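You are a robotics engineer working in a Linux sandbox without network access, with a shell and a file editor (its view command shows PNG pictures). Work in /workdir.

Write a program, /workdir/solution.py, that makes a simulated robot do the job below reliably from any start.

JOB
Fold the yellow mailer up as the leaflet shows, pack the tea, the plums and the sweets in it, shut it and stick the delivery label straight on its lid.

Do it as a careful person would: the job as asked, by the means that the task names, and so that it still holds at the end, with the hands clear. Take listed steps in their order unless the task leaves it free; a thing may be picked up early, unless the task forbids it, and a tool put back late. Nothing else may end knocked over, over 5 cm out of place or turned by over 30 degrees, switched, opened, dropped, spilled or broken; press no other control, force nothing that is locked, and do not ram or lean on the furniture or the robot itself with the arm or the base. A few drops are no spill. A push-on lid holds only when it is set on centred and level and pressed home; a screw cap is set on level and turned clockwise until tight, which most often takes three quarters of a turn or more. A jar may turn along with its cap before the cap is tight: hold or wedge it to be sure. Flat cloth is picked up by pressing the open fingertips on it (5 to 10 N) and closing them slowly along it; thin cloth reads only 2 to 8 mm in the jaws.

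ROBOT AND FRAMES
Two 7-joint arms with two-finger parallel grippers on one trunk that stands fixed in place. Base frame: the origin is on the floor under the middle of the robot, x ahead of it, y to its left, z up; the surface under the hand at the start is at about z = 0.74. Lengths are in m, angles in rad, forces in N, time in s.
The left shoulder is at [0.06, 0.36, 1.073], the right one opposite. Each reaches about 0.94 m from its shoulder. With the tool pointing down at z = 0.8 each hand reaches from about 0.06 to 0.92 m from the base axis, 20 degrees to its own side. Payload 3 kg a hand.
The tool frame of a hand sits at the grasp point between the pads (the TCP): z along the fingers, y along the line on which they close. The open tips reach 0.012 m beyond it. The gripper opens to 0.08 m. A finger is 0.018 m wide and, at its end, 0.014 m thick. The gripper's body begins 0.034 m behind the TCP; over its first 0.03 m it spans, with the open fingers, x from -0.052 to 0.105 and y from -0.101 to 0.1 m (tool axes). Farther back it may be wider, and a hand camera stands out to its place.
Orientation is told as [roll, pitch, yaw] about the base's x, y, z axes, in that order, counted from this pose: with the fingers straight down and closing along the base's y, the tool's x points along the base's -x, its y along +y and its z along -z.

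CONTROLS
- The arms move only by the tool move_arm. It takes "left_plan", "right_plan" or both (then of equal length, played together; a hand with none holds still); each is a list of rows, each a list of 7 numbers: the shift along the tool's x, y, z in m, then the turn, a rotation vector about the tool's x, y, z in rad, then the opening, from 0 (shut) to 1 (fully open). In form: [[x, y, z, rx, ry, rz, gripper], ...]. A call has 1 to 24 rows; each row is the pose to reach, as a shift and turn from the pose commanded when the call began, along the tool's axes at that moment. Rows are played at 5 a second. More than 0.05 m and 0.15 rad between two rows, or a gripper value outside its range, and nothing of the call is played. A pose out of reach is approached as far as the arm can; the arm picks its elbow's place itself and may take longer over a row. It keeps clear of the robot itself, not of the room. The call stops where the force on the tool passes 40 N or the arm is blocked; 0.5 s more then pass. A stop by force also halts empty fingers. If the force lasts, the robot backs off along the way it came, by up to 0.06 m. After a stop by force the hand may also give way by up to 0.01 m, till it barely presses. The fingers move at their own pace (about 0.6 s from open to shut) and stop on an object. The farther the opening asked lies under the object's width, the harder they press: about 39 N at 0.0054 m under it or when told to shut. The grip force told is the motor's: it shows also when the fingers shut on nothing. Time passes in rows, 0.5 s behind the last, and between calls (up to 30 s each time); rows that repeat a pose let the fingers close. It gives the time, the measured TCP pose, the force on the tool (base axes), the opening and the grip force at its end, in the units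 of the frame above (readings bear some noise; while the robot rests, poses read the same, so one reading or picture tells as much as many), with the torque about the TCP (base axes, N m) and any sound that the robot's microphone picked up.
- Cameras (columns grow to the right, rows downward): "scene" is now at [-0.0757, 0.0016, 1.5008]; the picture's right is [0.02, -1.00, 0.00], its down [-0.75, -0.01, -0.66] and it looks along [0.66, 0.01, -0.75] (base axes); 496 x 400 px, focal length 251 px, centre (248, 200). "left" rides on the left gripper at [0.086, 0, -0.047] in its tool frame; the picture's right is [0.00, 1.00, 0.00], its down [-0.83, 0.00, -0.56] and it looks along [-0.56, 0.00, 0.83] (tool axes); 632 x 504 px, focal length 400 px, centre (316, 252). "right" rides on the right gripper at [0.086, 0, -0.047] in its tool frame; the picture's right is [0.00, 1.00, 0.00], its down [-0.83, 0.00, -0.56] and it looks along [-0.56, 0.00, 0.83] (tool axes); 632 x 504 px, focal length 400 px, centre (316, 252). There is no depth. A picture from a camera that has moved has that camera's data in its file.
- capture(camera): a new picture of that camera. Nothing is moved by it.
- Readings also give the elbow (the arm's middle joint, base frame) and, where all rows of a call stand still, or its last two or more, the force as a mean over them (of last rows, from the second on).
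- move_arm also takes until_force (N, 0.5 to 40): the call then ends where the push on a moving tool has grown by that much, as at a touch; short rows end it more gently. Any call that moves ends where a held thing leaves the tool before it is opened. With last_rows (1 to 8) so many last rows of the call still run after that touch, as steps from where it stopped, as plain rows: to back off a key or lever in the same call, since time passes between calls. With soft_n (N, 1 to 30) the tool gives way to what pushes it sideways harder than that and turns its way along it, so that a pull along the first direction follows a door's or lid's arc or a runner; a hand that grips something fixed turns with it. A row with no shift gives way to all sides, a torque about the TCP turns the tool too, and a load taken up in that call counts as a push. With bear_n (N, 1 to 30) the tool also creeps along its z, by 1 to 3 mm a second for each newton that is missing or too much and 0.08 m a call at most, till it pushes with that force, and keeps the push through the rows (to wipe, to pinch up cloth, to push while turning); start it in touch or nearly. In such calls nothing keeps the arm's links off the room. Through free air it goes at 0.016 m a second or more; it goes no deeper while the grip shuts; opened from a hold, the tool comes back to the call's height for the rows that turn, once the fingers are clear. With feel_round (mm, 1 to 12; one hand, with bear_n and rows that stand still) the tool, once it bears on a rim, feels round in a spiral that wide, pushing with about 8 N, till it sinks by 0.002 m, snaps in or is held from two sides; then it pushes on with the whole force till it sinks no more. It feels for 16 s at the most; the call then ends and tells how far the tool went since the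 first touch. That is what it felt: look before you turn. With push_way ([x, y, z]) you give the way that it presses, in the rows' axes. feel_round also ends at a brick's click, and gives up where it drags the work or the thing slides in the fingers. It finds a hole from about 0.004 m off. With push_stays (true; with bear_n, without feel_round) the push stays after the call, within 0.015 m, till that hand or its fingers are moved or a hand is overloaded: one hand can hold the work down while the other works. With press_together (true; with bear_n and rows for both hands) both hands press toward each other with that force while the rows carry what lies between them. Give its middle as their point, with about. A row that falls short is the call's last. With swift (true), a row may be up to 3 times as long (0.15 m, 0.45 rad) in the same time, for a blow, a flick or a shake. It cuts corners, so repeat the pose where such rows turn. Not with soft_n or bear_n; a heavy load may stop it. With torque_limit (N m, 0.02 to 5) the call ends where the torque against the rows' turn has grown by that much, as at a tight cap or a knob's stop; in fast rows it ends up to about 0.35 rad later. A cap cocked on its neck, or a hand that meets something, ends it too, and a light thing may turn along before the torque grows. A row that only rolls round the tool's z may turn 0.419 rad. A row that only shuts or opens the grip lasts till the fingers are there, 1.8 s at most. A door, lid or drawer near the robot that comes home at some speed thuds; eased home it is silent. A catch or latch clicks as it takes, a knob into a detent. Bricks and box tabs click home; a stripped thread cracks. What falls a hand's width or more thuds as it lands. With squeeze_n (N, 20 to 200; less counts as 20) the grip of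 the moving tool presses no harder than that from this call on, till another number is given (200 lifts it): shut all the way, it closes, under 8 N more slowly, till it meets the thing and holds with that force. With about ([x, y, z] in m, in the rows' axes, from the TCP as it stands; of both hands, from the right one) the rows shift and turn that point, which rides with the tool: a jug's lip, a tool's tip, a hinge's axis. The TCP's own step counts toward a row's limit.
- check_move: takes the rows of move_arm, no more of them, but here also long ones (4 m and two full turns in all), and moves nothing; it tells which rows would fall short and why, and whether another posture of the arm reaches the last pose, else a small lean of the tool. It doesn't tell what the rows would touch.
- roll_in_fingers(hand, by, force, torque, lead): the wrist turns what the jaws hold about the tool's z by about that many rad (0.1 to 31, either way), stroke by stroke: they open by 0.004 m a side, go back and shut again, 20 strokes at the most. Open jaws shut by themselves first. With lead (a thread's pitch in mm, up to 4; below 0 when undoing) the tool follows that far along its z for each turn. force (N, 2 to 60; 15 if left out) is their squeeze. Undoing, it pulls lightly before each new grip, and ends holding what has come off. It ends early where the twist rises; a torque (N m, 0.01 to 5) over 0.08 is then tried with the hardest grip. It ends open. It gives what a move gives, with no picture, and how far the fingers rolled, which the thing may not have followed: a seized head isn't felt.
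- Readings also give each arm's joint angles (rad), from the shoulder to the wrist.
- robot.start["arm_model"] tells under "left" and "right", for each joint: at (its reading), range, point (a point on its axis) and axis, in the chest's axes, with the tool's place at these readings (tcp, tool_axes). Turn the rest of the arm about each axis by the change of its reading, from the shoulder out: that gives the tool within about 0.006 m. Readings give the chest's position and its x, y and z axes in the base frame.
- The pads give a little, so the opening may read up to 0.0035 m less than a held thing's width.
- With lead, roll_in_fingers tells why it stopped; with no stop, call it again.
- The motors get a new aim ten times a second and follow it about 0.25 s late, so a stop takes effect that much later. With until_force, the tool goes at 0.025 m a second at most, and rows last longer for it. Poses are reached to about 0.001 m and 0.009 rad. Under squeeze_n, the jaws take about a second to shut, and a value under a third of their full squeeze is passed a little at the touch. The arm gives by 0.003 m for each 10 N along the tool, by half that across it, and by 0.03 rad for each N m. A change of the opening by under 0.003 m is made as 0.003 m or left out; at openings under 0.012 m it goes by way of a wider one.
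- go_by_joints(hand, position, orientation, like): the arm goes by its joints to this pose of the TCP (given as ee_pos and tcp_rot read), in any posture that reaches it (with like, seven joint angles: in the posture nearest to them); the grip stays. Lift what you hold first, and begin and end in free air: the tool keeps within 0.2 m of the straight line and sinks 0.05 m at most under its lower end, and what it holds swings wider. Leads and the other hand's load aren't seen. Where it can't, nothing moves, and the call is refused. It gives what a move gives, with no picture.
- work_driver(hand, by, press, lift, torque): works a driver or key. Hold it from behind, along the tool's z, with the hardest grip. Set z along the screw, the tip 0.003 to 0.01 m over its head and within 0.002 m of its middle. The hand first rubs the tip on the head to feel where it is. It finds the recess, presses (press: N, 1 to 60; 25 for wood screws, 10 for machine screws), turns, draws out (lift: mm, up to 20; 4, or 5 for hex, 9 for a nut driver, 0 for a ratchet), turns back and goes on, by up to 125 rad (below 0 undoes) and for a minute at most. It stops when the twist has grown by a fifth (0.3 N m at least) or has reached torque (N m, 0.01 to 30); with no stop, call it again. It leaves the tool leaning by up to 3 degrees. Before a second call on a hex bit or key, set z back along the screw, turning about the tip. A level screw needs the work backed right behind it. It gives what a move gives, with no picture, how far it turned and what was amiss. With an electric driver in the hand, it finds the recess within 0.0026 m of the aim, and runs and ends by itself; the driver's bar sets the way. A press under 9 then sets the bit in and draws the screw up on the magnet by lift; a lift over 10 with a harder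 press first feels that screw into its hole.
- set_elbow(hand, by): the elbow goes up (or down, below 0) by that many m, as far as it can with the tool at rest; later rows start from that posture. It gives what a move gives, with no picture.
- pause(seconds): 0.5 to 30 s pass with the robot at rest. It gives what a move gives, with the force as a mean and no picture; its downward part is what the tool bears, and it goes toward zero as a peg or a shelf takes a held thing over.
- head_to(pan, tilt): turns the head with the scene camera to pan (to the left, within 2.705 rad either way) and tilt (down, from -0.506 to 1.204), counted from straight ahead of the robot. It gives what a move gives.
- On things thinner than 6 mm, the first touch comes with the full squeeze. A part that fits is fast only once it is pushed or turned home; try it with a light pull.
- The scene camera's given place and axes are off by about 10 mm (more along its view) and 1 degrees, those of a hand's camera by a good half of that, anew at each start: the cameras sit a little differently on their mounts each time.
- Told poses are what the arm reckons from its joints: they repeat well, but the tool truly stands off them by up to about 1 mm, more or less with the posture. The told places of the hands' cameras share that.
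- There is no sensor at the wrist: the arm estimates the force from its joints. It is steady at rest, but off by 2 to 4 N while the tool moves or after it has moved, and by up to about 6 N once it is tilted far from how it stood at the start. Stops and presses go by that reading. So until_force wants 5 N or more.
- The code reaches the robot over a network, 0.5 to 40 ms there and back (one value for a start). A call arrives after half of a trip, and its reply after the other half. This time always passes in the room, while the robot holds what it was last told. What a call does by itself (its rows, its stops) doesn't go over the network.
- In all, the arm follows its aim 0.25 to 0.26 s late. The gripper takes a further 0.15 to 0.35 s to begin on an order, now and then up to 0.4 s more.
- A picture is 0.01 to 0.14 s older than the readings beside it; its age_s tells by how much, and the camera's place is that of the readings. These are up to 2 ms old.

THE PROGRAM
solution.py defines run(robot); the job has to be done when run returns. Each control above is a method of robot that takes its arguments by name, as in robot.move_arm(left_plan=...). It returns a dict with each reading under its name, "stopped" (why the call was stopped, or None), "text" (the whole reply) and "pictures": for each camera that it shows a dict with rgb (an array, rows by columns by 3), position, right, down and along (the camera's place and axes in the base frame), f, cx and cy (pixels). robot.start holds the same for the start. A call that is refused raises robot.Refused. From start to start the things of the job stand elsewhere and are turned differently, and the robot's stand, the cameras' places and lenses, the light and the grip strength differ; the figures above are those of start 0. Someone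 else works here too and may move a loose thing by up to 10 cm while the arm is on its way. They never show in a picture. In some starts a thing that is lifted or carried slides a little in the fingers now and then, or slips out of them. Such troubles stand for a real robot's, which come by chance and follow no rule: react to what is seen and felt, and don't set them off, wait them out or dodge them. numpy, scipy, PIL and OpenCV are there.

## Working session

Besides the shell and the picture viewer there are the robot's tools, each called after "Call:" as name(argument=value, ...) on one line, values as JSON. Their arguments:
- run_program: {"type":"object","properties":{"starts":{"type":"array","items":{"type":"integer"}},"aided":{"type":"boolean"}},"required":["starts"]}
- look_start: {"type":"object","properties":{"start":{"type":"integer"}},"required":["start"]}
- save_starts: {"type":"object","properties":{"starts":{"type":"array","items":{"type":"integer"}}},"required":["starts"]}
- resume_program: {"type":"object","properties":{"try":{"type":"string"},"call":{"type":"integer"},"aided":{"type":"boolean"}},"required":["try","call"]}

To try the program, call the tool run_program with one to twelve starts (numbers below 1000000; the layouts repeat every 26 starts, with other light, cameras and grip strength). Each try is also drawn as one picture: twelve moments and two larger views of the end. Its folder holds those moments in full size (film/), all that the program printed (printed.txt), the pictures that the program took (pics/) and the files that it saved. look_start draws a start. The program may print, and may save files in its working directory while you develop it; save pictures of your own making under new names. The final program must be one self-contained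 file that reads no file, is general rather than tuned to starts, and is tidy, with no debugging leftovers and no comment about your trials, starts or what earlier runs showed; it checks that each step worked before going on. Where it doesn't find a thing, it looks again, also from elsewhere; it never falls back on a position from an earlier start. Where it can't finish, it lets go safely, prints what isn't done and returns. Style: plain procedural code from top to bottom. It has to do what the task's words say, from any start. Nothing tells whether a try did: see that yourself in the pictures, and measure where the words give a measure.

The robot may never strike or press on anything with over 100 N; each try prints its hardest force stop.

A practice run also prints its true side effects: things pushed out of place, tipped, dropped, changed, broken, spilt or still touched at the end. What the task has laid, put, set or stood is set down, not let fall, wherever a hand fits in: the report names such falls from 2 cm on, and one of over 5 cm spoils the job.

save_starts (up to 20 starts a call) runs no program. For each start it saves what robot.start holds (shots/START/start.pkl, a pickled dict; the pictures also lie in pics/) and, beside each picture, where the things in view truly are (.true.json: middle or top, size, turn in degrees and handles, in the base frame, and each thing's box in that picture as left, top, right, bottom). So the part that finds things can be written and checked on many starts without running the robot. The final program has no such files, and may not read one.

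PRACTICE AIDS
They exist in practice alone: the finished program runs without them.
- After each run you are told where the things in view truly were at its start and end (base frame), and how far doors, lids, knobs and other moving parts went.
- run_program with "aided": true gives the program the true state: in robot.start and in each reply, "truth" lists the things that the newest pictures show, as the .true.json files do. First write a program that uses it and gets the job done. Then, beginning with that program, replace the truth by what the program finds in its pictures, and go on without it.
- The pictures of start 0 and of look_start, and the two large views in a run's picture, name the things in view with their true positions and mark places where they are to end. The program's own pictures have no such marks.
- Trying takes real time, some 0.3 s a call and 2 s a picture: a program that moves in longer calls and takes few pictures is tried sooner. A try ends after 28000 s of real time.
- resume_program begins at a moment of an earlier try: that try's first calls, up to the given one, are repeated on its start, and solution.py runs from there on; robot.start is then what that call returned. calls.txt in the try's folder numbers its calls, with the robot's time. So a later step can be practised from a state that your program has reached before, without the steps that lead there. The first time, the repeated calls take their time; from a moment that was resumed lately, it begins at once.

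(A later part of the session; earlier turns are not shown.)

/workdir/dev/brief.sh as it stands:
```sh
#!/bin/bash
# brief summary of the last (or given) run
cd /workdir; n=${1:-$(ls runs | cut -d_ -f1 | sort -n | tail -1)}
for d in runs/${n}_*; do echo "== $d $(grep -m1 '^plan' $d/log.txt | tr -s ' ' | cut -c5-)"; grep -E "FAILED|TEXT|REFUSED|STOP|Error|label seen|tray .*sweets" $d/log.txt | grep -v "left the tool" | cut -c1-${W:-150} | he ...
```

Call:
run_program(starts=[43,28,26,38,40,41,45,47,51], aided=true)

```text
start 43: the program ran to its end; ended at 1093 s after 615 calls; force stops 0; side effects: none; picture: runs/080_start43/film.png
truly, at the start (base frame, m): yellow mailer middle [0.4, 0.154, 0.741], turned -102.0 degrees; tea middle [0.542, 0.491, 0.752], turned -177.0 degrees; yellow mailer inside top [0.404, 0.153, 0.743], turned -102.0 degrees; plums middle [0.387, 0.509, 0.751], turned 171.0 degrees; sweets middle [0.637, 0.387, 0.749], turned -130.0 degrees; delivery label middle [0.423, -0.104, 0.815], turned -121.0 degrees; yellow mailer right outer wall middle [0.374, 0.028, 0.741], turned to -0.0 degrees (shut 90.0, open 0.0); yellow mailer right back ear middle [0.461, 0.019, 0.741], turned to 0.0 degrees (shut 90.0, open 0.0); yellow mailer right wall top middle [0.367, -0.006, 0.741], turned to 0.0 degrees (shut 90.0, open 0.0); yellow mailer right inner wall middle [0.361, -0.038, 0.741], turned to 0.0 degrees (shut 90.0, open 0.0); label feeder middle [0.459, -0.127, 0.777], turned -121.0 degrees; yellow mailer right front ear middle [0.291, 0.053, 0.741], turned to -0.0 degrees (shut 90.0, open 0.0); yellow mailer back wall middle [0.486, 0.136, 0.741], turned to -0.0 degrees (shut 90.0, open 0.0); yellow mailer right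 lid wing middle [0.549, 0.012, 0.741], turned to 0.0 degrees (shut 90.0, open 0.0); yellow mailer front wall middle [0.314, 0.172, 0.741], turned to 0.0 degrees (shut 90.0, open 0.0); yellow mailer lid middle [0.571, 0.119, 0.741], turned to -0.0 degrees (shut 90.0, open 0.0)
truly, at the end (base frame, m): delivery label middle [0.431, 0.302, 0.802], turned -113.0 degrees; yellow mailer right wall top middle [0.408, 0.232, 0.802], turned to 92.3 degrees (shut 90.0, open 0.0); yellow mailer left wall top middle [0.483, 0.407, 0.802], turned to 90.9 degrees (shut 90.0, open 0.0); yellow mailer right outer wall middle [0.406, 0.229, 0.772], turned to 89.6 degrees (shut 90.0, open 0.0); yellow mailer right lid wing middle [0.412, 0.24, 0.778], turned to 92.9 degrees (shut 90.0, open 0.0); yellow mailer right inner wall middle [0.409, 0.236, 0.772], turned to 87.0 degrees (shut 90.0, open 0.0); yellow mailer left outer wall middle [0.485, 0.41, 0.772], turned to 89.5 degrees (shut 90.0, open 0.0); yellow mailer left lid wing middle [0.48, 0.398, 0.778], turned to 92.7 degrees (shut 90.0, open 0.0); yellow mailer left inner wall middle [0.482, 0.403, 0.772], turned to 88.4 degrees (shut 90.0, open 0.0); yellow mailer lid middle [0.446, 0.319, 0.8], turned to 91.5 degrees (shut 90.0, open 0.0); yellow mailer front wall middle [0.393, 0.342, 0.772], turned to 89.4 degrees (shut 90.0, open 0.0); yellow mailer tuck flap middle [0.395, 0.341, 0.771], turned to 88.1 degrees (shut 90.0, open 0.0); yellow mailer back wall middle [0.498, 0.297, 0.772], turned to 90.9 degrees (shut 90.0, open 0.0); label feeder middle [0.459, -0.127, 0.777], turned -121.0 degrees
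truly, parts that move: yellow mailer right outer wall turns from 90 (shut) to 0 (open) degrees: -0 at the start, -0 to 90.5 on the way, 89.6 at the end; yellow mailer right back ear turns from 90 (shut) to 0 (open) degrees: 0 at the start, 0 to 159.5 on the way, 90 at the end; yellow mailer right wall top turns from 90 (shut) to 0 (open) degrees: 0 at the start, -0.3 to 93.5 on the way, 92.3 at the end; yellow mailer right inner wall turns from 90 (shut) to 0 (open) degrees: 0 at the start, 0 to 139.1 on the way, 87 at the end; yellow mailer right front ear turns from 90 (shut) to 0 (open) degrees: -0 at the start, -0 to 159.9 on the way, 89.5 at the end; yellow mailer back wall turns from 90 (shut) to 0 (open) degrees: -0 at the start, -0 to 92.4 on the way, 90.9 at the end; yellow mailer right lid wing turns from 90 (shut) to 0 (open) degrees: 0 at the start, 0 to 166.4 on the way, 92.9 at the end; yellow mailer front wall turns from 90 (shut) to 0 (open) degrees: 0 at the start, 0 to 129.4 on the way, 89.4 at the end
Once more, as the side flap did not stay up.
Once more, as the carton slipped out of the fingers.
Once more, as the left hand fell short.
The mailer is folded, packed, shut and labelled.

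start 28: the program ran to its end; ended at 957 s after 532 calls; force stops 0; side effects: none; picture: runs/080_start28/film.png
truly, at the start (base frame, m): yellow mailer middle [0.528, -0.043, 0.741], turned -104.0 degrees; tea middle [0.733, 0.33, 0.752], turned -66.0 degrees; yellow mailer inside top [0.532, -0.044, 0.743], turned -104.0 degrees; plums middle [0.501, 0.236, 0.751], turned 81.0 degrees; sweets middle [0.589, 0.348, 0.749], turned -41.0 degrees; delivery label middle [0.683, -0.313, 0.815], turned -88.0 degrees; yellow mailer right lid wing middle [0.672, -0.191, 0.741], turned to 0.0 degrees (shut 90.0, open 0.0); yellow mailer right back ear middle [0.584, -0.18, 0.741], turned to 0.0 degrees (shut 90.0, open 0.0); yellow mailer lid middle [0.698, -0.084, 0.741], turned to -0.0 degrees (shut 90.0, open 0.0); label feeder middle [0.726, -0.312, 0.777], turned -88.0 degrees; yellow mailer back wall middle [0.614, -0.064, 0.741], turned to -0.0 degrees (shut 90.0, open 0.0); yellow mailer tuck flap middle [0.778, -0.104, 0.741], turned to -0.0 degrees (shut 90.0, open 0.0); yellow mailer right outer wall middle [0.498, -0.168, 0.741], turned to -0.0 degrees (shut 90.0, open 0.0); yellow mailer right wall top middle [0.489, -0.201, 0.741], turned to 0.0 degrees (shut 90.0, open 0.0); yellow mailer right inner wall middle [0.482, -0.233, 0.741], turned to 0.0 degrees (shut 90.0, open 0.0); yellow mailer left lid wing middle [0.724, 0.022, 0.741], turned to 0.0 degrees (shut 90.0, open 0.0)
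truly, at the end (base frame, m): delivery label middle [0.534, 0.057, 0.802], turned -96.0 degrees; yellow mailer right wall top middle [0.531, -0.017, 0.802], turned to 91.5 degrees (shut 90.0, open 0.0); yellow mailer left wall top middle [0.55, 0.172, 0.803], turned to 88.7 degrees (shut 90.0, open 0.0); yellow mailer right outer wall middle [0.531, -0.021, 0.772], turned to 89.6 degrees (shut 90.0, open 0.0); yellow mailer left outer wall middle [0.55, 0.175, 0.772], turned to 89.5 degrees (shut 90.0, open 0.0); yellow mailer right lid wing middle [0.533, -0.007, 0.778], turned to 94.8 degrees (shut 90.0, open 0.0); yellow mailer right inner wall middle [0.532, -0.014, 0.772], turned to 87.9 degrees (shut 90.0, open 0.0); yellow mailer left lid wing middle [0.55, 0.163, 0.778], turned to 92.8 degrees (shut 90.0, open 0.0); yellow mailer left inner wall middle [0.55, 0.168, 0.773], turned to 90.6 degrees (shut 90.0, open 0.0); yellow mailer lid middle [0.541, 0.077, 0.8], turned to 91.5 degrees (shut 90.0, open 0.0); yellow mailer front wall middle [0.483, 0.083, 0.772], turned to 89.4 degrees (shut 90.0, open 0.0); yellow mailer tuck flap middle [0.486, 0.083, 0.771], turned to 88.1 degrees (shut 90.0, open 0.0); yellow mailer back wall middle [0.597, 0.072, 0.772], turned to 90.9 degrees (shut 90.0, open 0.0); label feeder middle [0.726, -0.312, 0.777], turned -88.0 degrees
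truly, parts that move: yellow mailer right lid wing turns from 90 (shut) to 0 (open) degrees: 0 at the start, 0 to 166.8 on the way, 94.8 at the end; yellow mailer right back ear turns from 90 (shut) to 0 (open) degrees: 0 at the start, 0 to 161.9 on the way, 90 at the end; yellow mailer lid turns from 90 (shut) to 0 (open) degrees: -0 at the start, -7.2 to 91.5 on the way, 91.5 at the end; yellow mailer back wall turns from 90 (shut) to 0 (open) degrees: -0 at the start, -0 to 92.4 on the way, 90.9 at the end; yellow mailer tuck flap turns from 90 (shut) to 0 (open) degrees: -0 at the start, -0 to 115 on the way, 88.1 at the end; yellow mailer right outer wall turns from 90 (shut) to 0 (open) degrees: -0 at the start, -0.9 to 90.5 on the way, 89.6 at the end; yellow mailer right wall top turns from 90 (shut) to 0 (open) degrees: 0 at the start, -0.3 to 92.7 on the way, 91.5 at the end; yellow mailer right inner wall turns from 90 (shut) to 0 (open) degrees: 0 at the start, 0 to 137.6 on the way, 87.9 at the end
The mailer is folded, packed, shut and labelled.

start 26: the program ran to its end; ended at 993 s after 548 calls; force stops 0; side effects: none; picture: runs/080_start26/film.png
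truly, at the start (base frame, m): yellow mailer middle [0.602, 0.082, 0.741], turned -40.0 degrees; tea middle [0.652, 0.499, 0.752], turned 5.0 degrees; yellow mailer inside top [0.604, 0.085, 0.743], turned -40.0 degrees; plums middle [0.503, 0.359, 0.751], turned -106.0 degrees; sweets middle [0.635, 0.401, 0.749], turned -31.0 degrees; delivery label middle [0.485, -0.379, 0.815], turned -95.0 degrees; yellow mailer front wall middle [0.546, 0.014, 0.741], turned to 0.0 degrees (shut 90.0, open 0.0); yellow mailer right front ear middle [0.639, -0.062, 0.741], turned to -0.0 degrees (shut 90.0, open 0.0); yellow mailer left front ear middle [0.454, 0.093, 0.741], turned to -0.0 degrees (shut 90.0, open 0.0); yellow mailer right outer wall middle [0.701, -0.001, 0.741], turned to -0.0 degrees (shut 90.0, open 0.0); yellow mailer left outer wall middle [0.503, 0.165, 0.741], turned to -0.0 degrees (shut 90.0, open 0.0); yellow mailer right wall top middle [0.727, -0.023, 0.741], turned to 0.0 degrees (shut 90.0, open 0.0); yellow mailer right inner wall middle [0.752, -0.044, 0.741], turned to 0.0 degrees (shut 90.0, open 0.0); label feeder middle [0.528, -0.382, 0.777], turned -95.0 degrees; yellow mailer left inner wall middle [0.451, 0.208, 0.741], turned to 0.0 degrees (shut 90.0, open 0.0); yellow mailer back wall middle [0.658, 0.149, 0.741], turned to -0.0 degrees (shut 90.0, open 0.0)
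truly, at the end (base frame, m): delivery label middle [0.543, 0.08, 0.802], turned -83.0 degrees; yellow mailer right wall top middle [0.557, 0.006, 0.802], turned to 90.8 degrees (shut 90.0, open 0.0); yellow mailer left wall top middle [0.533, 0.195, 0.802], turned to 91.6 degrees (shut 90.0, open 0.0); yellow mailer right outer wall middle [0.558, 0.002, 0.772], turned to 89.5 degrees (shut 90.0, open 0.0); yellow mailer left outer wall middle [0.533, 0.198, 0.772], turned to 89.6 degrees (shut 90.0, open 0.0); yellow mailer right lid wing middle [0.557, 0.016, 0.778], turned to 94.2 degrees (shut 90.0, open 0.0); yellow mailer left lid wing middle [0.535, 0.186, 0.778], turned to 92.4 degrees (shut 90.0, open 0.0); yellow mailer right inner wall middle [0.557, 0.009, 0.772], turned to 88.6 degrees (shut 90.0, open 0.0); yellow mailer left inner wall middle [0.534, 0.191, 0.772], turned to 87.7 degrees (shut 90.0, open 0.0); yellow mailer lid middle [0.546, 0.1, 0.8], turned to 91.5 degrees (shut 90.0, open 0.0); label feeder middle [0.528, -0.382, 0.777], turned -95.0 degrees; yellow mailer front wall middle [0.488, 0.093, 0.772], turned to 89.4 degrees (shut 90.0, open 0.0); yellow mailer tuck flap middle [0.491, 0.093, 0.771], turned to 88.1 degrees (shut 90.0, open 0.0); yellow mailer back wall middle [0.602, 0.107, 0.772], turned to 90.9 degrees (shut 90.0, open 0.0)
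truly, parts that move: yellow mailer front wall turns from 90 (shut) to 0 (open) degrees: 0 at the start, 0 to 128.5 on the way, 89.4 at the end; yellow mailer right front ear turns from 90 (shut) to 0 (open) degrees: -0 at the start, -0 to 160.1 on the way, 89.5 at the end; yellow mailer left front ear turns from 90 (shut) to 0 (open) degrees: -0 at the start, -0 to 162.2 on the way, 89.5 at the end; yellow mailer right outer wall turns from 90 (shut) to 0 (open) degrees: -0 at the start, -1 to 90.6 on the way, 89.5 at the end; yellow mailer left outer wall turns from 90 (shut) to 0 (open) degrees: -0 at the start, -0 to 90.5 on the way, 89.6 at the end; yellow mailer right wall top turns from 90 (shut) to 0 (open) degrees: 0 at the start, -0.3 to 92 on the way, 90.8 at the end; yellow mailer right inner wall turns from 90 (shut) to 0 (open) degrees: 0 at the start, 0 to 139.1 on the way, 88.6 at the end; yellow mailer left inner wall turns from 90 (shut) to 0 (open) degrees: 0 at the start, 0 to 140.5 on the way, 87.7 at the end
The mailer is folded, packed, shut and labelled.

start 38: the program ran to its end; ended at 1069 s after 595 calls; force stops 0; side effects: none; picture: runs/080_start38/film.png
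truly, at the start (base frame, m): yellow mailer middle [0.612, -0.054, 0.741], turned 80.0 degrees; tea middle [0.471, 0.28, 0.752], turned -9.0 degrees; yellow mailer inside top [0.608, -0.054, 0.743], turned 80.0 degrees; plums middle [0.495, 0.19, 0.751], turned 83.0 degrees; sweets middle [0.594, 0.286, 0.749], turned -129.0 degrees; delivery label middle [0.646, -0.343, 0.815], turned -112.0 degrees; yellow mailer left wall top middle [0.583, -0.215, 0.741], turned to 0.0 degrees (shut 90.0, open 0.0); yellow mailer left inner wall middle [0.577, -0.248, 0.741], turned to 0.0 degrees (shut 90.0, open 0.0); yellow mailer left outer wall middle [0.589, -0.181, 0.741], turned to -0.0 degrees (shut 90.0, open 0.0); yellow mailer left back ear middle [0.505, -0.158, 0.741], turned to 0.0 degrees (shut 90.0, open 0.0); yellow mailer left lid wing middle [0.42, -0.131, 0.741], turned to 0.0 degrees (shut 90.0, open 0.0); yellow mailer left front ear middle [0.676, -0.188, 0.741], turned to -0.0 degrees (shut 90.0, open 0.0); yellow mailer back wall middle [0.525, -0.039, 0.741], turned to -0.0 degrees (shut 90.0, open 0.0); label feeder middle [0.686, -0.359, 0.777], turned -112.0 degrees; yellow mailer lid middle [0.44, -0.024, 0.741], turned to -0.0 degrees (shut 90.0, open 0.0); yellow mailer front wall middle [0.698, -0.07, 0.741], turned to 0.0 degrees (shut 90.0, open 0.0)
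truly, at the end (base frame, m): delivery label middle [0.51, 0.037, 0.802], turned -96.0 degrees; yellow mailer right wall top middle [0.507, -0.04, 0.802], turned to 92.3 degrees (shut 90.0, open 0.0); yellow mailer left wall top middle [0.527, 0.15, 0.802], turned to 91.2 degrees (shut 90.0, open 0.0); yellow mailer right outer wall middle [0.507, -0.043, 0.772], turned to 89.6 degrees (shut 90.0, open 0.0); yellow mailer left outer wall middle [0.527, 0.153, 0.772], turned to 89.6 degrees (shut 90.0, open 0.0); yellow mailer right lid wing middle [0.509, -0.03, 0.778], turned to 93.9 degrees (shut 90.0, open 0.0); yellow mailer right inner wall middle [0.508, -0.036, 0.772], turned to 87.0 degrees (shut 90.0, open 0.0); yellow mailer left lid wing middle [0.527, 0.14, 0.778], turned to 93.3 degrees (shut 90.0, open 0.0); yellow mailer left inner wall middle [0.527, 0.146, 0.772], turned to 88.1 degrees (shut 90.0, open 0.0); yellow mailer lid middle [0.518, 0.055, 0.8], turned to 91.5 degrees (shut 90.0, open 0.0); yellow mailer front wall middle [0.46, 0.061, 0.772], turned to 89.4 degrees (shut 90.0, open 0.0); yellow mailer tuck flap middle [0.463, 0.061, 0.771], turned to 88.1 degrees (shut 90.0, open 0.0); yellow mailer back wall middle [0.574, 0.049, 0.772], turned to 90.9 degrees (shut 90.0, open 0.0); label feeder middle [0.686, -0.359, 0.777], turned -112.0 degrees
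truly, parts that move: yellow mailer left wall top turns from 90 (shut) to 0 (open) degrees: 0 at the start, -0.3 to 92.5 on the way, 91.2 at the end; yellow mailer left inner wall turns from 90 (shut) to 0 (open) degrees: 0 at the start, 0 to 140.3 on the way, 88.1 at the end; yellow mailer left outer wall turns from 90 (shut) to 0 (open) degrees: -0 at the start, -0 to 90.5 on the way, 89.6 at the end; yellow mailer left back ear turns from 90 (shut) to 0 (open) degrees: 0 at the start, 0 to 162.2 on the way, 89.6 at the end; yellow mailer left lid wing turns from 90 (shut) to 0 (open) degrees: 0 at the start, 0 to 166 on the way, 93.3 at the end; yellow mailer left front ear turns from 90 (shut) to 0 (open) degrees: -0 at the start, -0 to 162.9 on the way, 89.5 at the end; yellow mailer back wall turns from 90 (shut) to 0 (open) degrees: -0 at the start, -0 to 92.4 on the way, 90.9 at the end; yellow mailer lid turns from 90 (shut) to 0 (open) degrees: -0 at the start, -6.7 to 91.5 on the way, 91.5 at the end
The mailer is folded, packed, shut and labelled.

start 40: the program ran to its end; ended at 974 s after 541 calls; force stops 0; side effects: none; picture: runs/080_start40/film.png
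truly, at the start (base frame, m): yellow mailer middle [0.586, -0.004, 0.741], turned -12.0 degrees; tea middle [0.605, 0.339, 0.752], turned 104.0 degrees; yellow mailer inside top [0.586, 0.0, 0.743], turned -12.0 degrees; plums middle [0.594, 0.431, 0.751], turned -55.0 degrees; sweets middle [0.401, 0.226, 0.749], turned 57.0 degrees; delivery label middle [0.599, -0.348, 0.815], turned -59.0 degrees; label feeder middle [0.636, -0.326, 0.777], turned -59.0 degrees; yellow mailer right front ear middle [0.685, -0.114, 0.741], turned to -0.0 degrees (shut 90.0, open 0.0); yellow mailer front wall middle [0.567, -0.089, 0.741], turned to 0.0 degrees (shut 90.0, open 0.0); yellow mailer left lid wing middle [0.516, 0.191, 0.741], turned to 0.0 degrees (shut 90.0, open 0.0); yellow mailer right outer wall middle [0.712, -0.031, 0.741], turned to -0.0 degrees (shut 90.0, open 0.0); yellow mailer right wall top middle [0.745, -0.038, 0.741], turned to 0.0 degrees (shut 90.0, open 0.0); yellow mailer tuck flap middle [0.64, 0.248, 0.741], turned to -0.0 degrees (shut 90.0, open 0.0); yellow mailer lid middle [0.622, 0.167, 0.741], turned to -0.0 degrees (shut 90.0, open 0.0); yellow mailer left back ear middle [0.486, 0.106, 0.741], turned to 0.0 degrees (shut 90.0, open 0.0); yellow mailer right inner wall middle [0.777, -0.045, 0.741], turned to 0.0 degrees (shut 90.0, open 0.0)
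truly, at the end (base frame, m): delivery label middle [0.518, 0.043, 0.802], turned -110.0 degrees; yellow mailer right wall top middle [0.498, -0.03, 0.802], turned to 91.3 degrees (shut 90.0, open 0.0); yellow mailer left wall top middle [0.563, 0.15, 0.803], turned to 90.0 degrees (shut 90.0, open 0.0); yellow mailer right outer wall middle [0.497, -0.033, 0.772], turned to 89.6 degrees (shut 90.0, open 0.0); yellow mailer left outer wall middle [0.564, 0.153, 0.772], turned to 89.5 degrees (shut 90.0, open 0.0); yellow mailer right lid wing middle [0.502, -0.021, 0.778], turned to 91.9 degrees (shut 90.0, open 0.0); yellow mailer left lid wing middle [0.56, 0.141, 0.778], turned to 92.0 degrees (shut 90.0, open 0.0); yellow mailer right inner wall middle [0.499, -0.026, 0.772], turned to 88.0 degrees (shut 90.0, open 0.0); yellow mailer left inner wall middle [0.561, 0.146, 0.773], turned to 89.3 degrees (shut 90.0, open 0.0); yellow mailer lid middle [0.531, 0.06, 0.8], turned to 91.5 degrees (shut 90.0, open 0.0); yellow mailer front wall middle [0.476, 0.08, 0.772], turned to 89.4 degrees (shut 90.0, open 0.0); yellow mailer tuck flap middle [0.479, 0.079, 0.771], turned to 88.1 degrees (shut 90.0, open 0.0); yellow mailer back wall middle [0.584, 0.041, 0.772], turned to 90.9 degrees (shut 90.0, open 0.0); label feeder middle [0.636, -0.326, 0.777], turned -59.0 degrees
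truly, parts that move: yellow mailer right front ear turns from 90 (shut) to 0 (open) degrees: -0 at the start, -0 to 160 on the way, 89.5 at the end; yellow mailer front wall turns from 90 (shut) to 0 (open) degrees: 0 at the start, 0 to 129.4 on the way, 89.4 at the end; yellow mailer left lid wing turns from 90 (shut) to 0 (open) degrees: 0 at the start, 0 to 163 on the way, 92 at the end; yellow mailer right outer wall turns from 90 (shut) to 0 (open) degrees: -0 at the start, -0 to 90.5 on the way, 89.6 at the end; yellow mailer right wall top turns from 90 (shut) to 0 (open) degrees: 0 at the start, -0.3 to 92.6 on the way, 91.3 at the end; yellow mailer tuck flap turns from 90 (shut) to 0 (open) degrees: -0 at the start, -0 to 111.9 on the way, 88.1 at the end; yellow mailer lid turns from 90 (shut) to 0 (open) degrees: -0 at the start, -6.3 to 91.5 on the way, 91.5 at the end; yellow mailer left back ear turns from 90 (shut) to 0 (open) degrees: 0 at the start, -0.4 to 159.2 on the way, 90 at the end
The mailer is folded, packed, shut and labelled.

start 41: the program ran to its end; ended at 951 s after 524 calls; force stops 0; side effects: none; picture: runs/080_start41/film.png
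truly, at the start (base frame, m): yellow mailer middle [0.609, -0.11, 0.741], turned -44.0 degrees; tea middle [0.726, 0.251, 0.752], turned 62.0 degrees; yellow mailer inside top [0.612, -0.107, 0.743], turned -44.0 degrees; plums middle [0.503, 0.144, 0.751], turned 53.0 degrees; sweets middle [0.607, 0.185, 0.749], turned -176.0 degrees; delivery label middle [0.461, -0.5, 0.815], turned -68.0 degrees; label feeder middle [0.501, -0.484, 0.777], turned -68.0 degrees; yellow mailer right front ear middle [0.636, -0.256, 0.741], turned to -0.0 degrees (shut 90.0, open 0.0); yellow mailer front wall middle [0.548, -0.173, 0.741], turned to 0.0 degrees (shut 90.0, open 0.0); yellow mailer left inner wall middle [0.467, 0.026, 0.741], turned to 0.0 degrees (shut 90.0, open 0.0); yellow mailer left back ear middle [0.582, 0.036, 0.741], turned to 0.0 degrees (shut 90.0, open 0.0); yellow mailer left wall top middle [0.492, 0.003, 0.741], turned to 0.0 degrees (shut 90.0, open 0.0); yellow mailer right outer wall middle [0.702, -0.199, 0.741], turned to -0.0 degrees (shut 90.0, open 0.0); yellow mailer right wall top middle [0.726, -0.222, 0.741], turned to 0.0 degrees (shut 90.0, open 0.0); yellow mailer left outer wall middle [0.516, -0.02, 0.741], turned to -0.0 degrees (shut 90.0, open 0.0); yellow mailer left lid wing middle [0.651, 0.093, 0.741], turned to 0.0 degrees (shut 90.0, open 0.0)
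truly, at the end (base frame, m): delivery label middle [0.544, -0.004, 0.802], turned -90.0 degrees; yellow mailer right wall top middle [0.549, -0.078, 0.802], turned to 92.7 degrees (shut 90.0, open 0.0); yellow mailer left wall top middle [0.548, 0.113, 0.802], turned to 91.9 degrees (shut 90.0, open 0.0); yellow mailer right outer wall middle [0.549, -0.081, 0.772], turned to 89.6 degrees (shut 90.0, open 0.0); yellow mailer left outer wall middle [0.548, 0.116, 0.772], turned to 89.6 degrees (shut 90.0, open 0.0); yellow mailer left lid wing middle [0.549, 0.105, 0.778], turned to 89.6 degrees (shut 90.0, open 0.0); yellow mailer right lid wing middle [0.55, -0.068, 0.778], turned to 93.2 degrees (shut 90.0, open 0.0); yellow mailer left inner wall middle [0.548, 0.109, 0.772], turned to 87.5 degrees (shut 90.0, open 0.0); yellow mailer right inner wall middle [0.549, -0.074, 0.772], turned to 86.7 degrees (shut 90.0, open 0.0); yellow mailer lid middle [0.549, 0.017, 0.8], turned to 91.5 degrees (shut 90.0, open 0.0); yellow mailer front wall middle [0.491, 0.017, 0.772], turned to 89.4 degrees (shut 90.0, open 0.0); yellow mailer tuck flap middle [0.494, 0.017, 0.771], turned to 88.1 degrees (shut 90.0, open 0.0); label feeder middle [0.501, -0.484, 0.777], turned -68.0 degrees; yellow mailer back wall middle [0.606, 0.018, 0.772], turned to 90.9 degrees (shut 90.0, open 0.0)
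truly, parts that move: yellow mailer right front ear turns from 90 (shut) to 0 (open) degrees: -0 at the start, -0 to 161.7 on the way, 89.5 at the end; yellow mailer front wall turns from 90 (shut) to 0 (open) degrees: 0 at the start, 0 to 129.5 on the way, 89.4 at the end; yellow mailer left inner wall turns from 90 (shut) to 0 (open) degrees: 0 at the start, 0 to 140.6 on the way, 87.5 at the end; yellow mailer left back ear turns from 90 (shut) to 0 (open) degrees: 0 at the start, 0 to 162.8 on the way, 89.8 at the end; yellow mailer left wall top turns from 90 (shut) to 0 (open) degrees: 0 at the start, -0.3 to 93.2 on the way, 91.9 at the end; yellow mailer right outer wall turns from 90 (shut) to 0 (open) degrees: -0 at the start, -0.6 to 90.6 on the way, 89.6 at the end; yellow mailer right wall top turns from 90 (shut) to 0 (open) degrees: 0 at the start, -0.3 to 93.9 on the way, 92.7 at the end; yellow mailer left outer wall turns from 90 (shut) to 0 (open) degrees: -0 at the start, -0 to 90.5 on the way, 89.6 at the end
The mailer is folded, packed, shut and labelled.

start 45: the program ran to its end; ended at 968 s after 527 calls; force stops 0; side effects: none; picture: runs/080_start45/film.png
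truly, at the start (base frame, m): yellow mailer middle [0.465, -0.028, 0.741], turned -21.0 degrees; tea middle [0.754, 0.251, 0.752], turned 4.0 degrees; yellow mailer inside top [0.466, -0.025, 0.743], turned -21.0 degrees; plums middle [0.486, 0.389, 0.751], turned -47.0 degrees; sweets middle [0.369, 0.36, 0.749], turned -176.0 degrees; delivery label middle [0.535, -0.358, 0.815], turned -75.0 degrees; yellow mailer right wall top middle [0.617, -0.086, 0.741], turned to 0.0 degrees (shut 90.0, open 0.0); yellow mailer right inner wall middle [0.648, -0.098, 0.741], turned to 0.0 degrees (shut 90.0, open 0.0); yellow mailer right outer wall middle [0.586, -0.074, 0.741], turned to -0.0 degrees (shut 90.0, open 0.0); yellow mailer tuck flap middle [0.556, 0.212, 0.741], turned to -0.0 degrees (shut 90.0, open 0.0); yellow mailer right front ear middle [0.547, -0.152, 0.741], turned to -0.0 degrees (shut 90.0, open 0.0); yellow mailer right back ear middle [0.608, 0.01, 0.741], turned to 0.0 degrees (shut 90.0, open 0.0); yellow mailer left lid wing middle [0.425, 0.174, 0.741], turned to 0.0 degrees (shut 90.0, open 0.0); yellow mailer lid middle [0.527, 0.135, 0.741], turned to -0.0 degrees (shut 90.0, open 0.0); label feeder middle [0.576, -0.347, 0.777], turned -75.0 degrees; yellow mailer front wall middle [0.434, -0.11, 0.741], turned to 0.0 degrees (shut 90.0, open 0.0)
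truly, at the end (base frame, m): delivery label middle [0.512, 0.077, 0.802], turned -110.0 degrees; yellow mailer right wall top middle [0.491, 0.006, 0.802], turned to 90.9 degrees (shut 90.0, open 0.0); yellow mailer left wall top middle [0.556, 0.185, 0.803], turned to 88.9 degrees (shut 90.0, open 0.0); yellow mailer right outer wall middle [0.49, 0.003, 0.772], turned to 89.5 degrees (shut 90.0, open 0.0); yellow mailer left outer wall middle [0.558, 0.188, 0.772], turned to 89.5 degrees (shut 90.0, open 0.0); yellow mailer left lid wing middle [0.554, 0.177, 0.778], turned to 90.8 degrees (shut 90.0, open 0.0); yellow mailer right lid wing middle [0.495, 0.015, 0.778], turned to 93.7 degrees (shut 90.0, open 0.0); yellow mailer right inner wall middle [0.492, 0.01, 0.772], turned to 88.5 degrees (shut 90.0, open 0.0); yellow mailer left inner wall middle [0.555, 0.181, 0.773], turned to 90.5 degrees (shut 90.0, open 0.0); yellow mailer lid middle [0.524, 0.095, 0.8], turned to 91.5 degrees (shut 90.0, open 0.0); yellow mailer front wall middle [0.469, 0.116, 0.772], turned to 89.4 degrees (shut 90.0, open 0.0); yellow mailer tuck flap middle [0.472, 0.115, 0.771], turned to 88.1 degrees (shut 90.0, open 0.0); yellow mailer back wall middle [0.577, 0.076, 0.772], turned to 90.9 degrees (shut 90.0, open 0.0); label feeder middle [0.576, -0.347, 0.777], turned -75.0 degrees
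truly, parts that move: yellow mailer right wall top turns from 90 (shut) to 0 (open) degrees: 0 at the start, -0.3 to 92.2 on the way, 90.9 at the end; yellow mailer right inner wall turns from 90 (shut) to 0 (open) degrees: 0 at the start, 0 to 140.6 on the way, 88.5 at the end; yellow mailer right outer wall turns from 90 (shut) to 0 (open) degrees: -0 at the start, -0.4 to 90.6 on the way, 89.5 at the end; yellow mailer tuck flap turns from 90 (shut) to 0 (open) degrees: -0 at the start, -0 to 114 on the way, 88.1 at the end; yellow mailer right front ear turns from 90 (shut) to 0 (open) degrees: -0 at the start, -0 to 158.9 on the way, 89.5 at the end; yellow mailer right back ear turns from 90 (shut) to 0 (open) degrees: 0 at the start, 0 to 159.6 on the way, 89.6 at the end; yellow mailer left lid wing turns from 90 (shut) to 0 (open) degrees: 0 at the start, 0 to 165.3 on the way, 90.8 at the end; yellow mailer lid turns from 90 (shut) to 0 (open) degrees: -0 at the start, -6.6 to 91.5 on the way, 91.5 at the end
The mailer is folded, packed, shut and labelled.

start 47: the program ran to its end; ended at 1075 s after 604 calls; force stops 0; side effects: none; picture: runs/080_start47/film.png
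truly, at the start (base frame, m): yellow mailer middle [0.566, 0.152, 0.741], turned 157.0 degrees; tea middle [0.65, 0.349, 0.752], turned -155.0 degrees; yellow mailer inside top [0.565, 0.148, 0.743], turned 157.0 degrees; plums middle [0.45, 0.429, 0.751], turned -172.0 degrees; sweets middle [0.64, 0.448, 0.749], turned -1.0 degrees; delivery label middle [0.434, -0.322, 0.815], turned -125.0 degrees; yellow mailer left lid wing middle [0.6, -0.052, 0.741], turned to 0.0 degrees (shut 90.0, open 0.0); yellow mailer left back ear middle [0.644, 0.025, 0.741], turned to 0.0 degrees (shut 90.0, open 0.0); yellow mailer lid middle [0.499, -0.009, 0.741], turned to -0.0 degrees (shut 90.0, open 0.0); yellow mailer back wall middle [0.532, 0.071, 0.741], turned to -0.0 degrees (shut 90.0, open 0.0); yellow mailer right front ear middle [0.489, 0.278, 0.741], turned to -0.0 degrees (shut 90.0, open 0.0); yellow mailer tuck flap middle [0.467, -0.085, 0.741], turned to -0.0 degrees (shut 90.0, open 0.0); yellow mailer left outer wall middle [0.685, 0.102, 0.741], turned to -0.0 degrees (shut 90.0, open 0.0); yellow mailer left wall top middle [0.717, 0.089, 0.741], turned to 0.0 degrees (shut 90.0, open 0.0); yellow mailer left inner wall middle [0.747, 0.076, 0.741], turned to 0.0 degrees (shut 90.0, open 0.0); yellow mailer right lid wing middle [0.398, 0.033, 0.741], turned to 0.0 degrees (shut 90.0, open 0.0)
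truly, at the end (base frame, m): delivery label middle [0.543, 0.036, 0.802], turned -73.0 degrees; yellow mailer left wall top middle [0.514, 0.146, 0.802], turned to 92.5 degrees (shut 90.0, open 0.0); yellow mailer right wall top middle [0.57, -0.036, 0.803], turned to 89.5 degrees (shut 90.0, open 0.0); yellow mailer left outer wall middle [0.513, 0.15, 0.772], turned to 89.6 degrees (shut 90.0, open 0.0); yellow mailer right outer wall middle [0.571, -0.039, 0.772], turned to 89.5 degrees (shut 90.0, open 0.0); yellow mailer left lid wing middle [0.517, 0.138, 0.778], turned to 91.7 degrees (shut 90.0, open 0.0); yellow mailer left inner wall middle [0.515, 0.143, 0.772], turned to 86.9 degrees (shut 90.0, open 0.0); yellow mailer right lid wing middle [0.568, -0.026, 0.778], turned to 93.5 degrees (shut 90.0, open 0.0); yellow mailer right inner wall middle [0.569, -0.032, 0.773], turned to 89.8 degrees (shut 90.0, open 0.0); label feeder middle [0.469, -0.347, 0.777], turned -125.0 degrees; yellow mailer lid middle [0.543, 0.056, 0.8], turned to 91.5 degrees (shut 90.0, open 0.0); yellow mailer front wall middle [0.487, 0.039, 0.772], turned to 89.4 degrees (shut 90.0, open 0.0); yellow mailer tuck flap middle [0.49, 0.039, 0.771], turned to 88.1 degrees (shut 90.0, open 0.0); yellow mailer back wall middle [0.596, 0.072, 0.772], turned to 90.9 degrees (shut 90.0, open 0.0)
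truly, parts that move: yellow mailer left lid wing turns from 90 (shut) to 0 (open) degrees: 0 at the start, 0 to 164.2 on the way, 91.7 at the end; yellow mailer left back ear turns from 90 (shut) to 0 (open) degrees: 0 at the start, -0.4 to 160.6 on the way, 90 at the end; yellow mailer lid turns from 90 (shut) to 0 (open) degrees: -0 at the start, -6.5 to 91.5 on the way, 91.5 at the end; yellow mailer back wall turns from 90 (shut) to 0 (open) degrees: -0 at the start, -0 to 92.4 on the way, 90.9 at the end; yellow mailer right front ear turns from 90 (shut) to 0 (open) degrees: -0 at the start, -0 to 162.8 on the way, 89.5 at the end; yellow mailer tuck flap turns from 90 (shut) to 0 (open) degrees: -0 at the start, -0.1 to 113.1 on the way, 88.1 at the end; yellow mailer left outer wall turns from 90 (shut) to 0 (open) degrees: -0 at the start, -0.5 to 90.5 on the way, 89.6 at the end; yellow mailer left wall top turns from 90 (shut) to 0 (open) degrees: 0 at the start, -0.3 to 93.9 on the way, 92.5 at the end
Once more, as the carton slipped out of the fingers.
Once more, as the carton slipped out of the fingers.
Once more, as the carton slipped out of the fingers.
The mailer is folded, packed, shut and labelled.

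start 51: the program ran to its end; ended at 975 s after 532 calls; force stops 0; side effects: none; picture: runs/080_start51/film.png
truly, at the start (base frame, m): yellow mailer middle [0.395, -0.03, 0.741], turned -87.0 degrees; tea middle [0.576, 0.188, 0.752], turned 10.0 degrees; yellow mailer inside top [0.399, -0.03, 0.743], turned -87.0 degrees; plums middle [0.552, 0.408, 0.751], turned 95.0 degrees; sweets middle [0.429, 0.304, 0.749], turned 4.0 degrees; delivery label middle [0.455, -0.39, 0.815], turned -63.0 degrees; yellow mailer right lid wing middle [0.575, -0.13, 0.741], turned to 0.0 degrees (shut 90.0, open 0.0); yellow mailer left lid wing middle [0.564, 0.088, 0.741], turned to 0.0 degrees (shut 90.0, open 0.0); yellow mailer left back ear middle [0.475, 0.094, 0.741], turned to 0.0 degrees (shut 90.0, open 0.0); yellow mailer left inner wall middle [0.384, 0.165, 0.741], turned to 0.0 degrees (shut 90.0, open 0.0); leaflet middle [0.835, -0.015, 0.873], turned -71.0 degrees; label feeder middle [0.494, -0.37, 0.777], turned -63.0 degrees; yellow mailer left wall top middle [0.386, 0.132, 0.741], turned to 0.0 degrees (shut 90.0, open 0.0); yellow mailer right back ear middle [0.488, -0.146, 0.741], turned to 0.0 degrees (shut 90.0, open 0.0); yellow mailer tuck flap middle [0.651, -0.017, 0.741], turned to -0.0 degrees (shut 90.0, open 0.0); yellow mailer left outer wall middle [0.388, 0.098, 0.741], turned to -0.0 degrees (shut 90.0, open 0.0)
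truly, at the end (base frame, m): delivery label middle [0.53, 0.019, 0.802], turned -70.0 degrees; yellow mailer right wall top middle [0.561, -0.05, 0.803], turned to 88.6 degrees (shut 90.0, open 0.0); yellow mailer left wall top middle [0.497, 0.129, 0.803], turned to 90.3 degrees (shut 90.0, open 0.0); yellow mailer right outer wall middle [0.562, -0.053, 0.772], turned to 89.5 degrees (shut 90.0, open 0.0); yellow mailer right lid wing middle [0.559, -0.041, 0.778], turned to 93.2 degrees (shut 90.0, open 0.0); yellow mailer right inner wall middle [0.56, -0.047, 0.773], turned to 90.7 degrees (shut 90.0, open 0.0); yellow mailer left outer wall middle [0.496, 0.132, 0.772], turned to 89.5 degrees (shut 90.0, open 0.0); yellow mailer left lid wing middle [0.501, 0.121, 0.778], turned to 93.1 degrees (shut 90.0, open 0.0); label feeder middle [0.494, -0.37, 0.777], turned -63.0 degrees; yellow mailer left inner wall middle [0.499, 0.126, 0.772], turned to 89.0 degrees (shut 90.0, open 0.0); yellow mailer lid middle [0.53, 0.04, 0.8], turned to 91.5 degrees (shut 90.0, open 0.0); yellow mailer front wall middle [0.475, 0.02, 0.772], turned to 89.4 degrees (shut 90.0, open 0.0); yellow mailer tuck flap middle [0.477, 0.021, 0.771], turned to 88.1 degrees (shut 90.0, open 0.0); yellow mailer back wall middle [0.583, 0.059, 0.772], turned to 90.9 degrees (shut 90.0, open 0.0); leaflet middle [0.835, -0.015, 0.873], turned -71.0 degrees
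truly, parts that move: yellow mailer right lid wing turns from 90 (shut) to 0 (open) degrees: 0 at the start, 0 to 167.2 on the way, 93.2 at the end; yellow mailer left lid wing turns from 90 (shut) to 0 (open) degrees: 0 at the start, 0 to 165.7 on the way, 93.1 at the end; yellow mailer left back ear turns from 90 (shut) to 0 (open) degrees: 0 at the start, -0.4 to 159.3 on the way, 89.5 at the end; yellow mailer left inner wall turns from 90 (shut) to 0 (open) degrees: 0 at the start, 0 to 140.6 on the way, 89 at the end; yellow mailer left wall top turns from 90 (shut) to 0 (open) degrees: 0 at the start, -1.1 to 91.7 on the way, 90.3 at the end; yellow mailer right back ear turns from 90 (shut) to 0 (open) degrees: 0 at the start, 0 to 162 on the way, 89.5 at the end; yellow mailer tuck flap turns from 90 (shut) to 0 (open) degrees: -0 at the start, -0 to 115.9 on the way, 88.1 at the end; yellow mailer left outer wall turns from 90 (shut) to 0 (open) degrees: -0 at the start, -0.5 to 90.5 on the way, 89.5 at the end
Once more, as the side flap was not gripped.
The mailer is folded, packed, shut and labelled.
```

```bash
cd /workdir && cp -r dev/src dev/src_080 && cp solution.py dev/solution_080.py && N=12 dev/brief.sh 080
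```

```text
== runs/080_start26  4.94 -1 -1 [ 0.39 -0.03 -90. ] [ 0.495 0.06 -90. ] [ 0.54 0.1 -84. ]
   TEXT 104 left hand out of reach, approached as far as the arm can: row 6 (row 6: the arm would meet the robot's body; short by 0.019 m and 0.0 rad)
    tray tea[-51, 1, 15] plums[53, 1, 14] sweets[2, 0, 12]
   label seen [20.3 -5.2] [80.5 61.5] 90.0
   label seen [20.5 -5.3] [80.5 61. ] 90.0
t993 c548 DONE sticking the label on
== runs/080_start28  3.4 -1 -1 [ 0.438 -0.06 -90. ] [ 0.484 -0.06 -90. ] [ 0.529 0.08 -96. ]
    tray tea[-50, 3, 15] plums[51, 2, 14] sweets[1, 2, 12]
   label seen [20.3 -5.5] [60.5 80. ] 0.0
   label seen [20.5 -5. ] [61. 80.] 0.0
t956 c532 DONE sticking the label on
== runs/080_start38  6.26 -1 -1 [ 0.438 -0.03 -90. ] [ 0.499 -0.02 -96. ] [ 0.514 0.06 -96. ]
   TEXT 160 left hand out of reach, approached as far as the arm can: row 7 (row 7: the arm would meet the robot's body; short by 0.016 m and 0.0 rad)
    tray tea[-49, 1, 15] plums[57, 1, 14] sweets[2, 1, 12]
   label seen [18.2 -5.5] [80.  60.5] 90.0
   label seen [18.2 -5.5] [80.  60.5] 90.0
t1069 c595 DONE sticking the label on
== runs/080_start40  4.87 1 1 [ 0.439 0.09 -90. ] [ 0.485 0.1 -90. ] [ 0.53 0.06 -108. ]
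    tray tea[-50, 4, 15] plums[50, 2, 14] sweets[1, 3, 12]
   label seen [20.8 -6. ] [80.  60.5] 90.0
   label seen [20.5 -6. ] [60. 80.] -0.0
t973 c541 DONE sticking the label on
== runs/080_start41  4.28 -1 -1 [ 0.438 -0.06 -90. ] [ 0.484 -0.06 -90. ] [ 0.544 0.02 -90. ]
    tray tea[-51, 4, 15] plums[53, 2, 14] sweets[2, 3, 12]
   label seen [21.7 -5.3] [61.5 80.5] 0.0
   label seen [21.7 -5.5] [81.  61.5] 90.0
t950 c524 DONE sticking the label on
== runs/080_start43  24.96 1 1 [ 0.337 0.21 -90. ] [ 0.45 0.3 -102. ] [ 0.45 0.32 -114. ]
   REFUSED 231 go_by_joints it found no way there; nothing moved
   FAILED fold_side_wall (-1,) the side flap did not stay up
   FAILED pack_carton ('plums',) the carton slipped out of the fingers
    tray tea[-50, 1, 15] plums[55, 3, 14] sweets[3, 7, 12]
   TEXT 489 right hand out of reach, approached as far as the arm can: row 4 (row 4: joint 5 at its end (1 is at the shoulder); short by 0.018 m and 0
   TEXT 525 left hand out of reach, approached as far as the arm can: row 6 (row 6: joint 5, 6 at its end (1 is at the shoulder); short by 0.003 m and
   FAILED shut_lid () the left hand fell short
   TEXT 527 left hand out of reach, approached as far as the arm can: row 1 (row 1: joint 5, 6 at its end (1 is at the shoulder); short by 0.008 m and
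   TEXT 528 left hand out of reach, approached as far as the arm can: row 3 (row 3: joint 5, 6 at its end (1 is at the shoulder); short by 0.04 m and 
   label seen [21.3 -6.3] [61.2 80.5] 0.6
   label seen [21.5 -6.2] [80.5 61. ] 90.0
t1092 c615 DONE sticking the label on
== runs/080_start45  3.03 -1 -1 [ 0.386 -0.03 -90. ] [ 0.48 0.06 -90. ] [ 0.525 0.1 -108. ]
   TEXT 88 left hand out of reach, approached as far as the arm can: row 6 (row 6: the arm would meet the robot's body; short by 0.036 m and 0.0 rad)
    tray tea[-53, 4, 15] plums[53, 3, 14] sweets[1, 1, 12]
   label seen [22.5 -6. ] [80. 61.] 90.0
   label seen [22.2 -5.5] [60.5 80. ] -0.0
t968 c527 DONE sticking the label on
== runs/080_start47  3.34 1 1 [ 0.389 0.06 -90. ] [ 0.48 0.06 -90. ] [ 0.54 0.06 -72. ]
   STOP 112 stopped in row 5 (right hand): the arm was blocked (arm near the robot's body); the commanded pose is now the 
   FAILED pack_carton ('tea',) the carton slipped out of the fingers
   FAILED pack_carton ('sweets',) the carton slipped out of the fingers
   FAILED pack_carton ('sweets',) the carton slipped out of the fingers
    tray tea[-57, 3, 15] plums[50, 1, 14] sweets[2, 7, 12]
   label seen [19.2 -4.8] [61.5 80.5] 0.0
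   label seen [19.5 -4.8] [61.  80.5] -0.0
t1074 c604 DONE sticking the label on
== runs/080_start51  8.74 1 1 [ 0.337 0. -90. ] [ 0.42 0.06 -114. ] [ 0.525 0.04 -72. ]
   TEXT 144 right hand out of reach, approached as far as the arm can: row 1 (row 1: joint 3, 6 at its end (1 is at the shoulder); short by 0.012 m an
   TEXT 218 left hand out of reach, approached as far as the arm can: row 4 (row 4: the arm would meet the robot's body; short by 0.018 m and 0.0 rad)
   FAILED fold_side_wall (-1,) the side flap was not gripped
    tray tea[-50, 5, 15] plums[50, 2, 14] sweets[2, 1, 12]
   label seen [19.2 -7.5] [60.5 80. ] 0.0
   label seen [19.2 -7. ] [60.5 80. ] 0.0
t974 c532 DONE sticking the label on
```

```bash
cd /workdir && for d in runs/080_*; do echo "== $d"; grep -E "B hold|pinch 0|rolled" $d/log.txt | cut -c1-130; done | awk '/==/{print;next} /pinch/{n++;next} /rolled/{print "   pinches",n,$0; n=0;next} {print}'
```

```text
== runs/080_start26
t497 c275 B hold: M[2,1,-0]t0 front=90 | l[1,2,23]w45.6 
   pinches 2 t548 c304 rolled (89.5 88.4 91.0 tab 90.4 1.3): M[-1,-1,1]t0 | l[2,2,23]w45.4 r[0,1,1]w24.0 
   pinches 1 t650 c355 rolled (89.5 0.6 90.8 tab 37.0 68.5): M[-2,-3,-1]t0 | l[0,0,0]w24.2 r[0,2,1]w2.9 
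== runs/080_start28
t463 c260 B hold: M[1,0,-0]t0 | l[-2,-5,21]w46.1 
   pinches 1 t505 c283 rolled (89.5 88.0 91.3 tab 90.3 1.3): M[0,-2,1]t0 | l[0,-4,23]w45.8 r[1,2,0]w24.0 
   pinches 2 t617 c341 rolled (89.5 88.8 90.5 tab 90.2 1.2): M[-1,-3,-1]t0 | l[-1,-2,0]w24.0 r[0,2,0]w2.9 
== runs/080_start38
t592 c331 B hold: M[1,-0,-0]t0 | l[-4,-1,21]w45.0 
   pinches 1 t632 c353 rolled (89.5 88.1 91.3 tab 90.4 1.3): M[-1,-1,-0]t0 | l[-3,-2,21]w45.0 r[1,-1,0]w24.1 
   pinches 1 t734 c405 rolled (89.5 88.6 90.7 tab 90.2 1.2): M[-1,-2,-0]t0 | l[-1,1,0]w24.1 r[2,-2,1]w2.9 
== runs/080_start40
t497 c278 B hold: M[4,3,0]t0 front=91 | l[1,1,21]w45.2 
   pinches 1 t537 c300 rolled (89.5 88.3 91.0 tab 90.2 1.3): M[-1,-1,0]t0 | l[2,2,21]w45.2 r[-1,0,2]w23.9 
   pinches 1 t638 c351 rolled (89.5 88.5 90.8 tab 90.2 1.3): M[-1,-0,-1]t0 | l[2,2,-1]w23.9 r[0,0,3]w3.0 
== runs/080_start41
t472 c260 B hold: M[2,1,-0]t0 front=90 | l[0,0,22]w45.8 
   pinches 1 t513 c283 rolled (89.5 87.9 91.4 tab 90.3 1.3): M[-2,-2,0]t0 | l[2,0,21]w45.8 r[-1,0,-2]w24.0 
   pinches 1 t614 c334 rolled (89.5 0.5 91.0 tab 37.0 68.4): M[0,-2,-1]t0 | l[-2,-1,-3]w24.0 r[-1,0,-3]w2.9 
== runs/080_start43
t501 c281 B hold: M[1,1,0]t0 front=91 | l[-1,3,23]w45.7 
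   pinches 1 t543 c304 rolled (89.5 87.1 92.2 tab 90.3 1.4): M[-1,1,0]t0 | l[2,3,22]w45.7 r[0,0,1]w24.0 
   pinches 1 t693 c384 rolled (89.5 88.9 90.4 tab 90.2 1.2): M[-1,4,1]t0 | l[-1,-1,1]w24.0 r[-1,0,2]w3.0 
== runs/080_start45
t478 c262 B hold: M[1,1,-0]t0 | l[0,0,21]w46.7 
   pinches 1 t519 c285 rolled (89.5 88.2 91.1 tab 90.2 1.3): M[1,0,-1]t0 | l[0,0,21]w46.5 r[1,-1,0]w23.9 
   pinches 1 t621 c337 rolled (89.5 0.5 90.3 tab 37.0 69.2): M[-1,-1,-0]t0 | l[0,1,0]w24.0 r[1,0,1]w2.8 
== runs/080_start47
t484 c262 B hold: M[3,2,-1]t0 front=90 | l[1,2,22]w46.1 
   pinches 1 t525 c284 rolled (89.5 87.9 91.4 tab 90.3 1.3): M[-1,-1,0]t0 | l[2,1,22]w46.1 r[0,-1,0]w24.2 
   pinches 2 t639 c343 rolled (89.5 0.6 90.8 tab 37.0 68.5): M[-1,-0,-1]t0 | l[2,-3,0]w24.0 r[1,-1,1]w2.9 
== runs/080_start51
t459 c245 B hold: M[1,1,-0]t0 | l[0,3,21]w46.0 
   pinches 1 t501 c267 rolled (89.5 88.4 90.9 tab 90.2 1.3): M[-0,-2,0]t0 | l[0,2,22]w46.0 r[0,0,-2]w24.2 
   pinches 1 t635 c341 rolled (89.5 1.4 90.7 tab 36.9 67.8): M[1,-1,-1]t0 | l[0,0,0]w24.2 r[-1,-1,0]w2.9 
```

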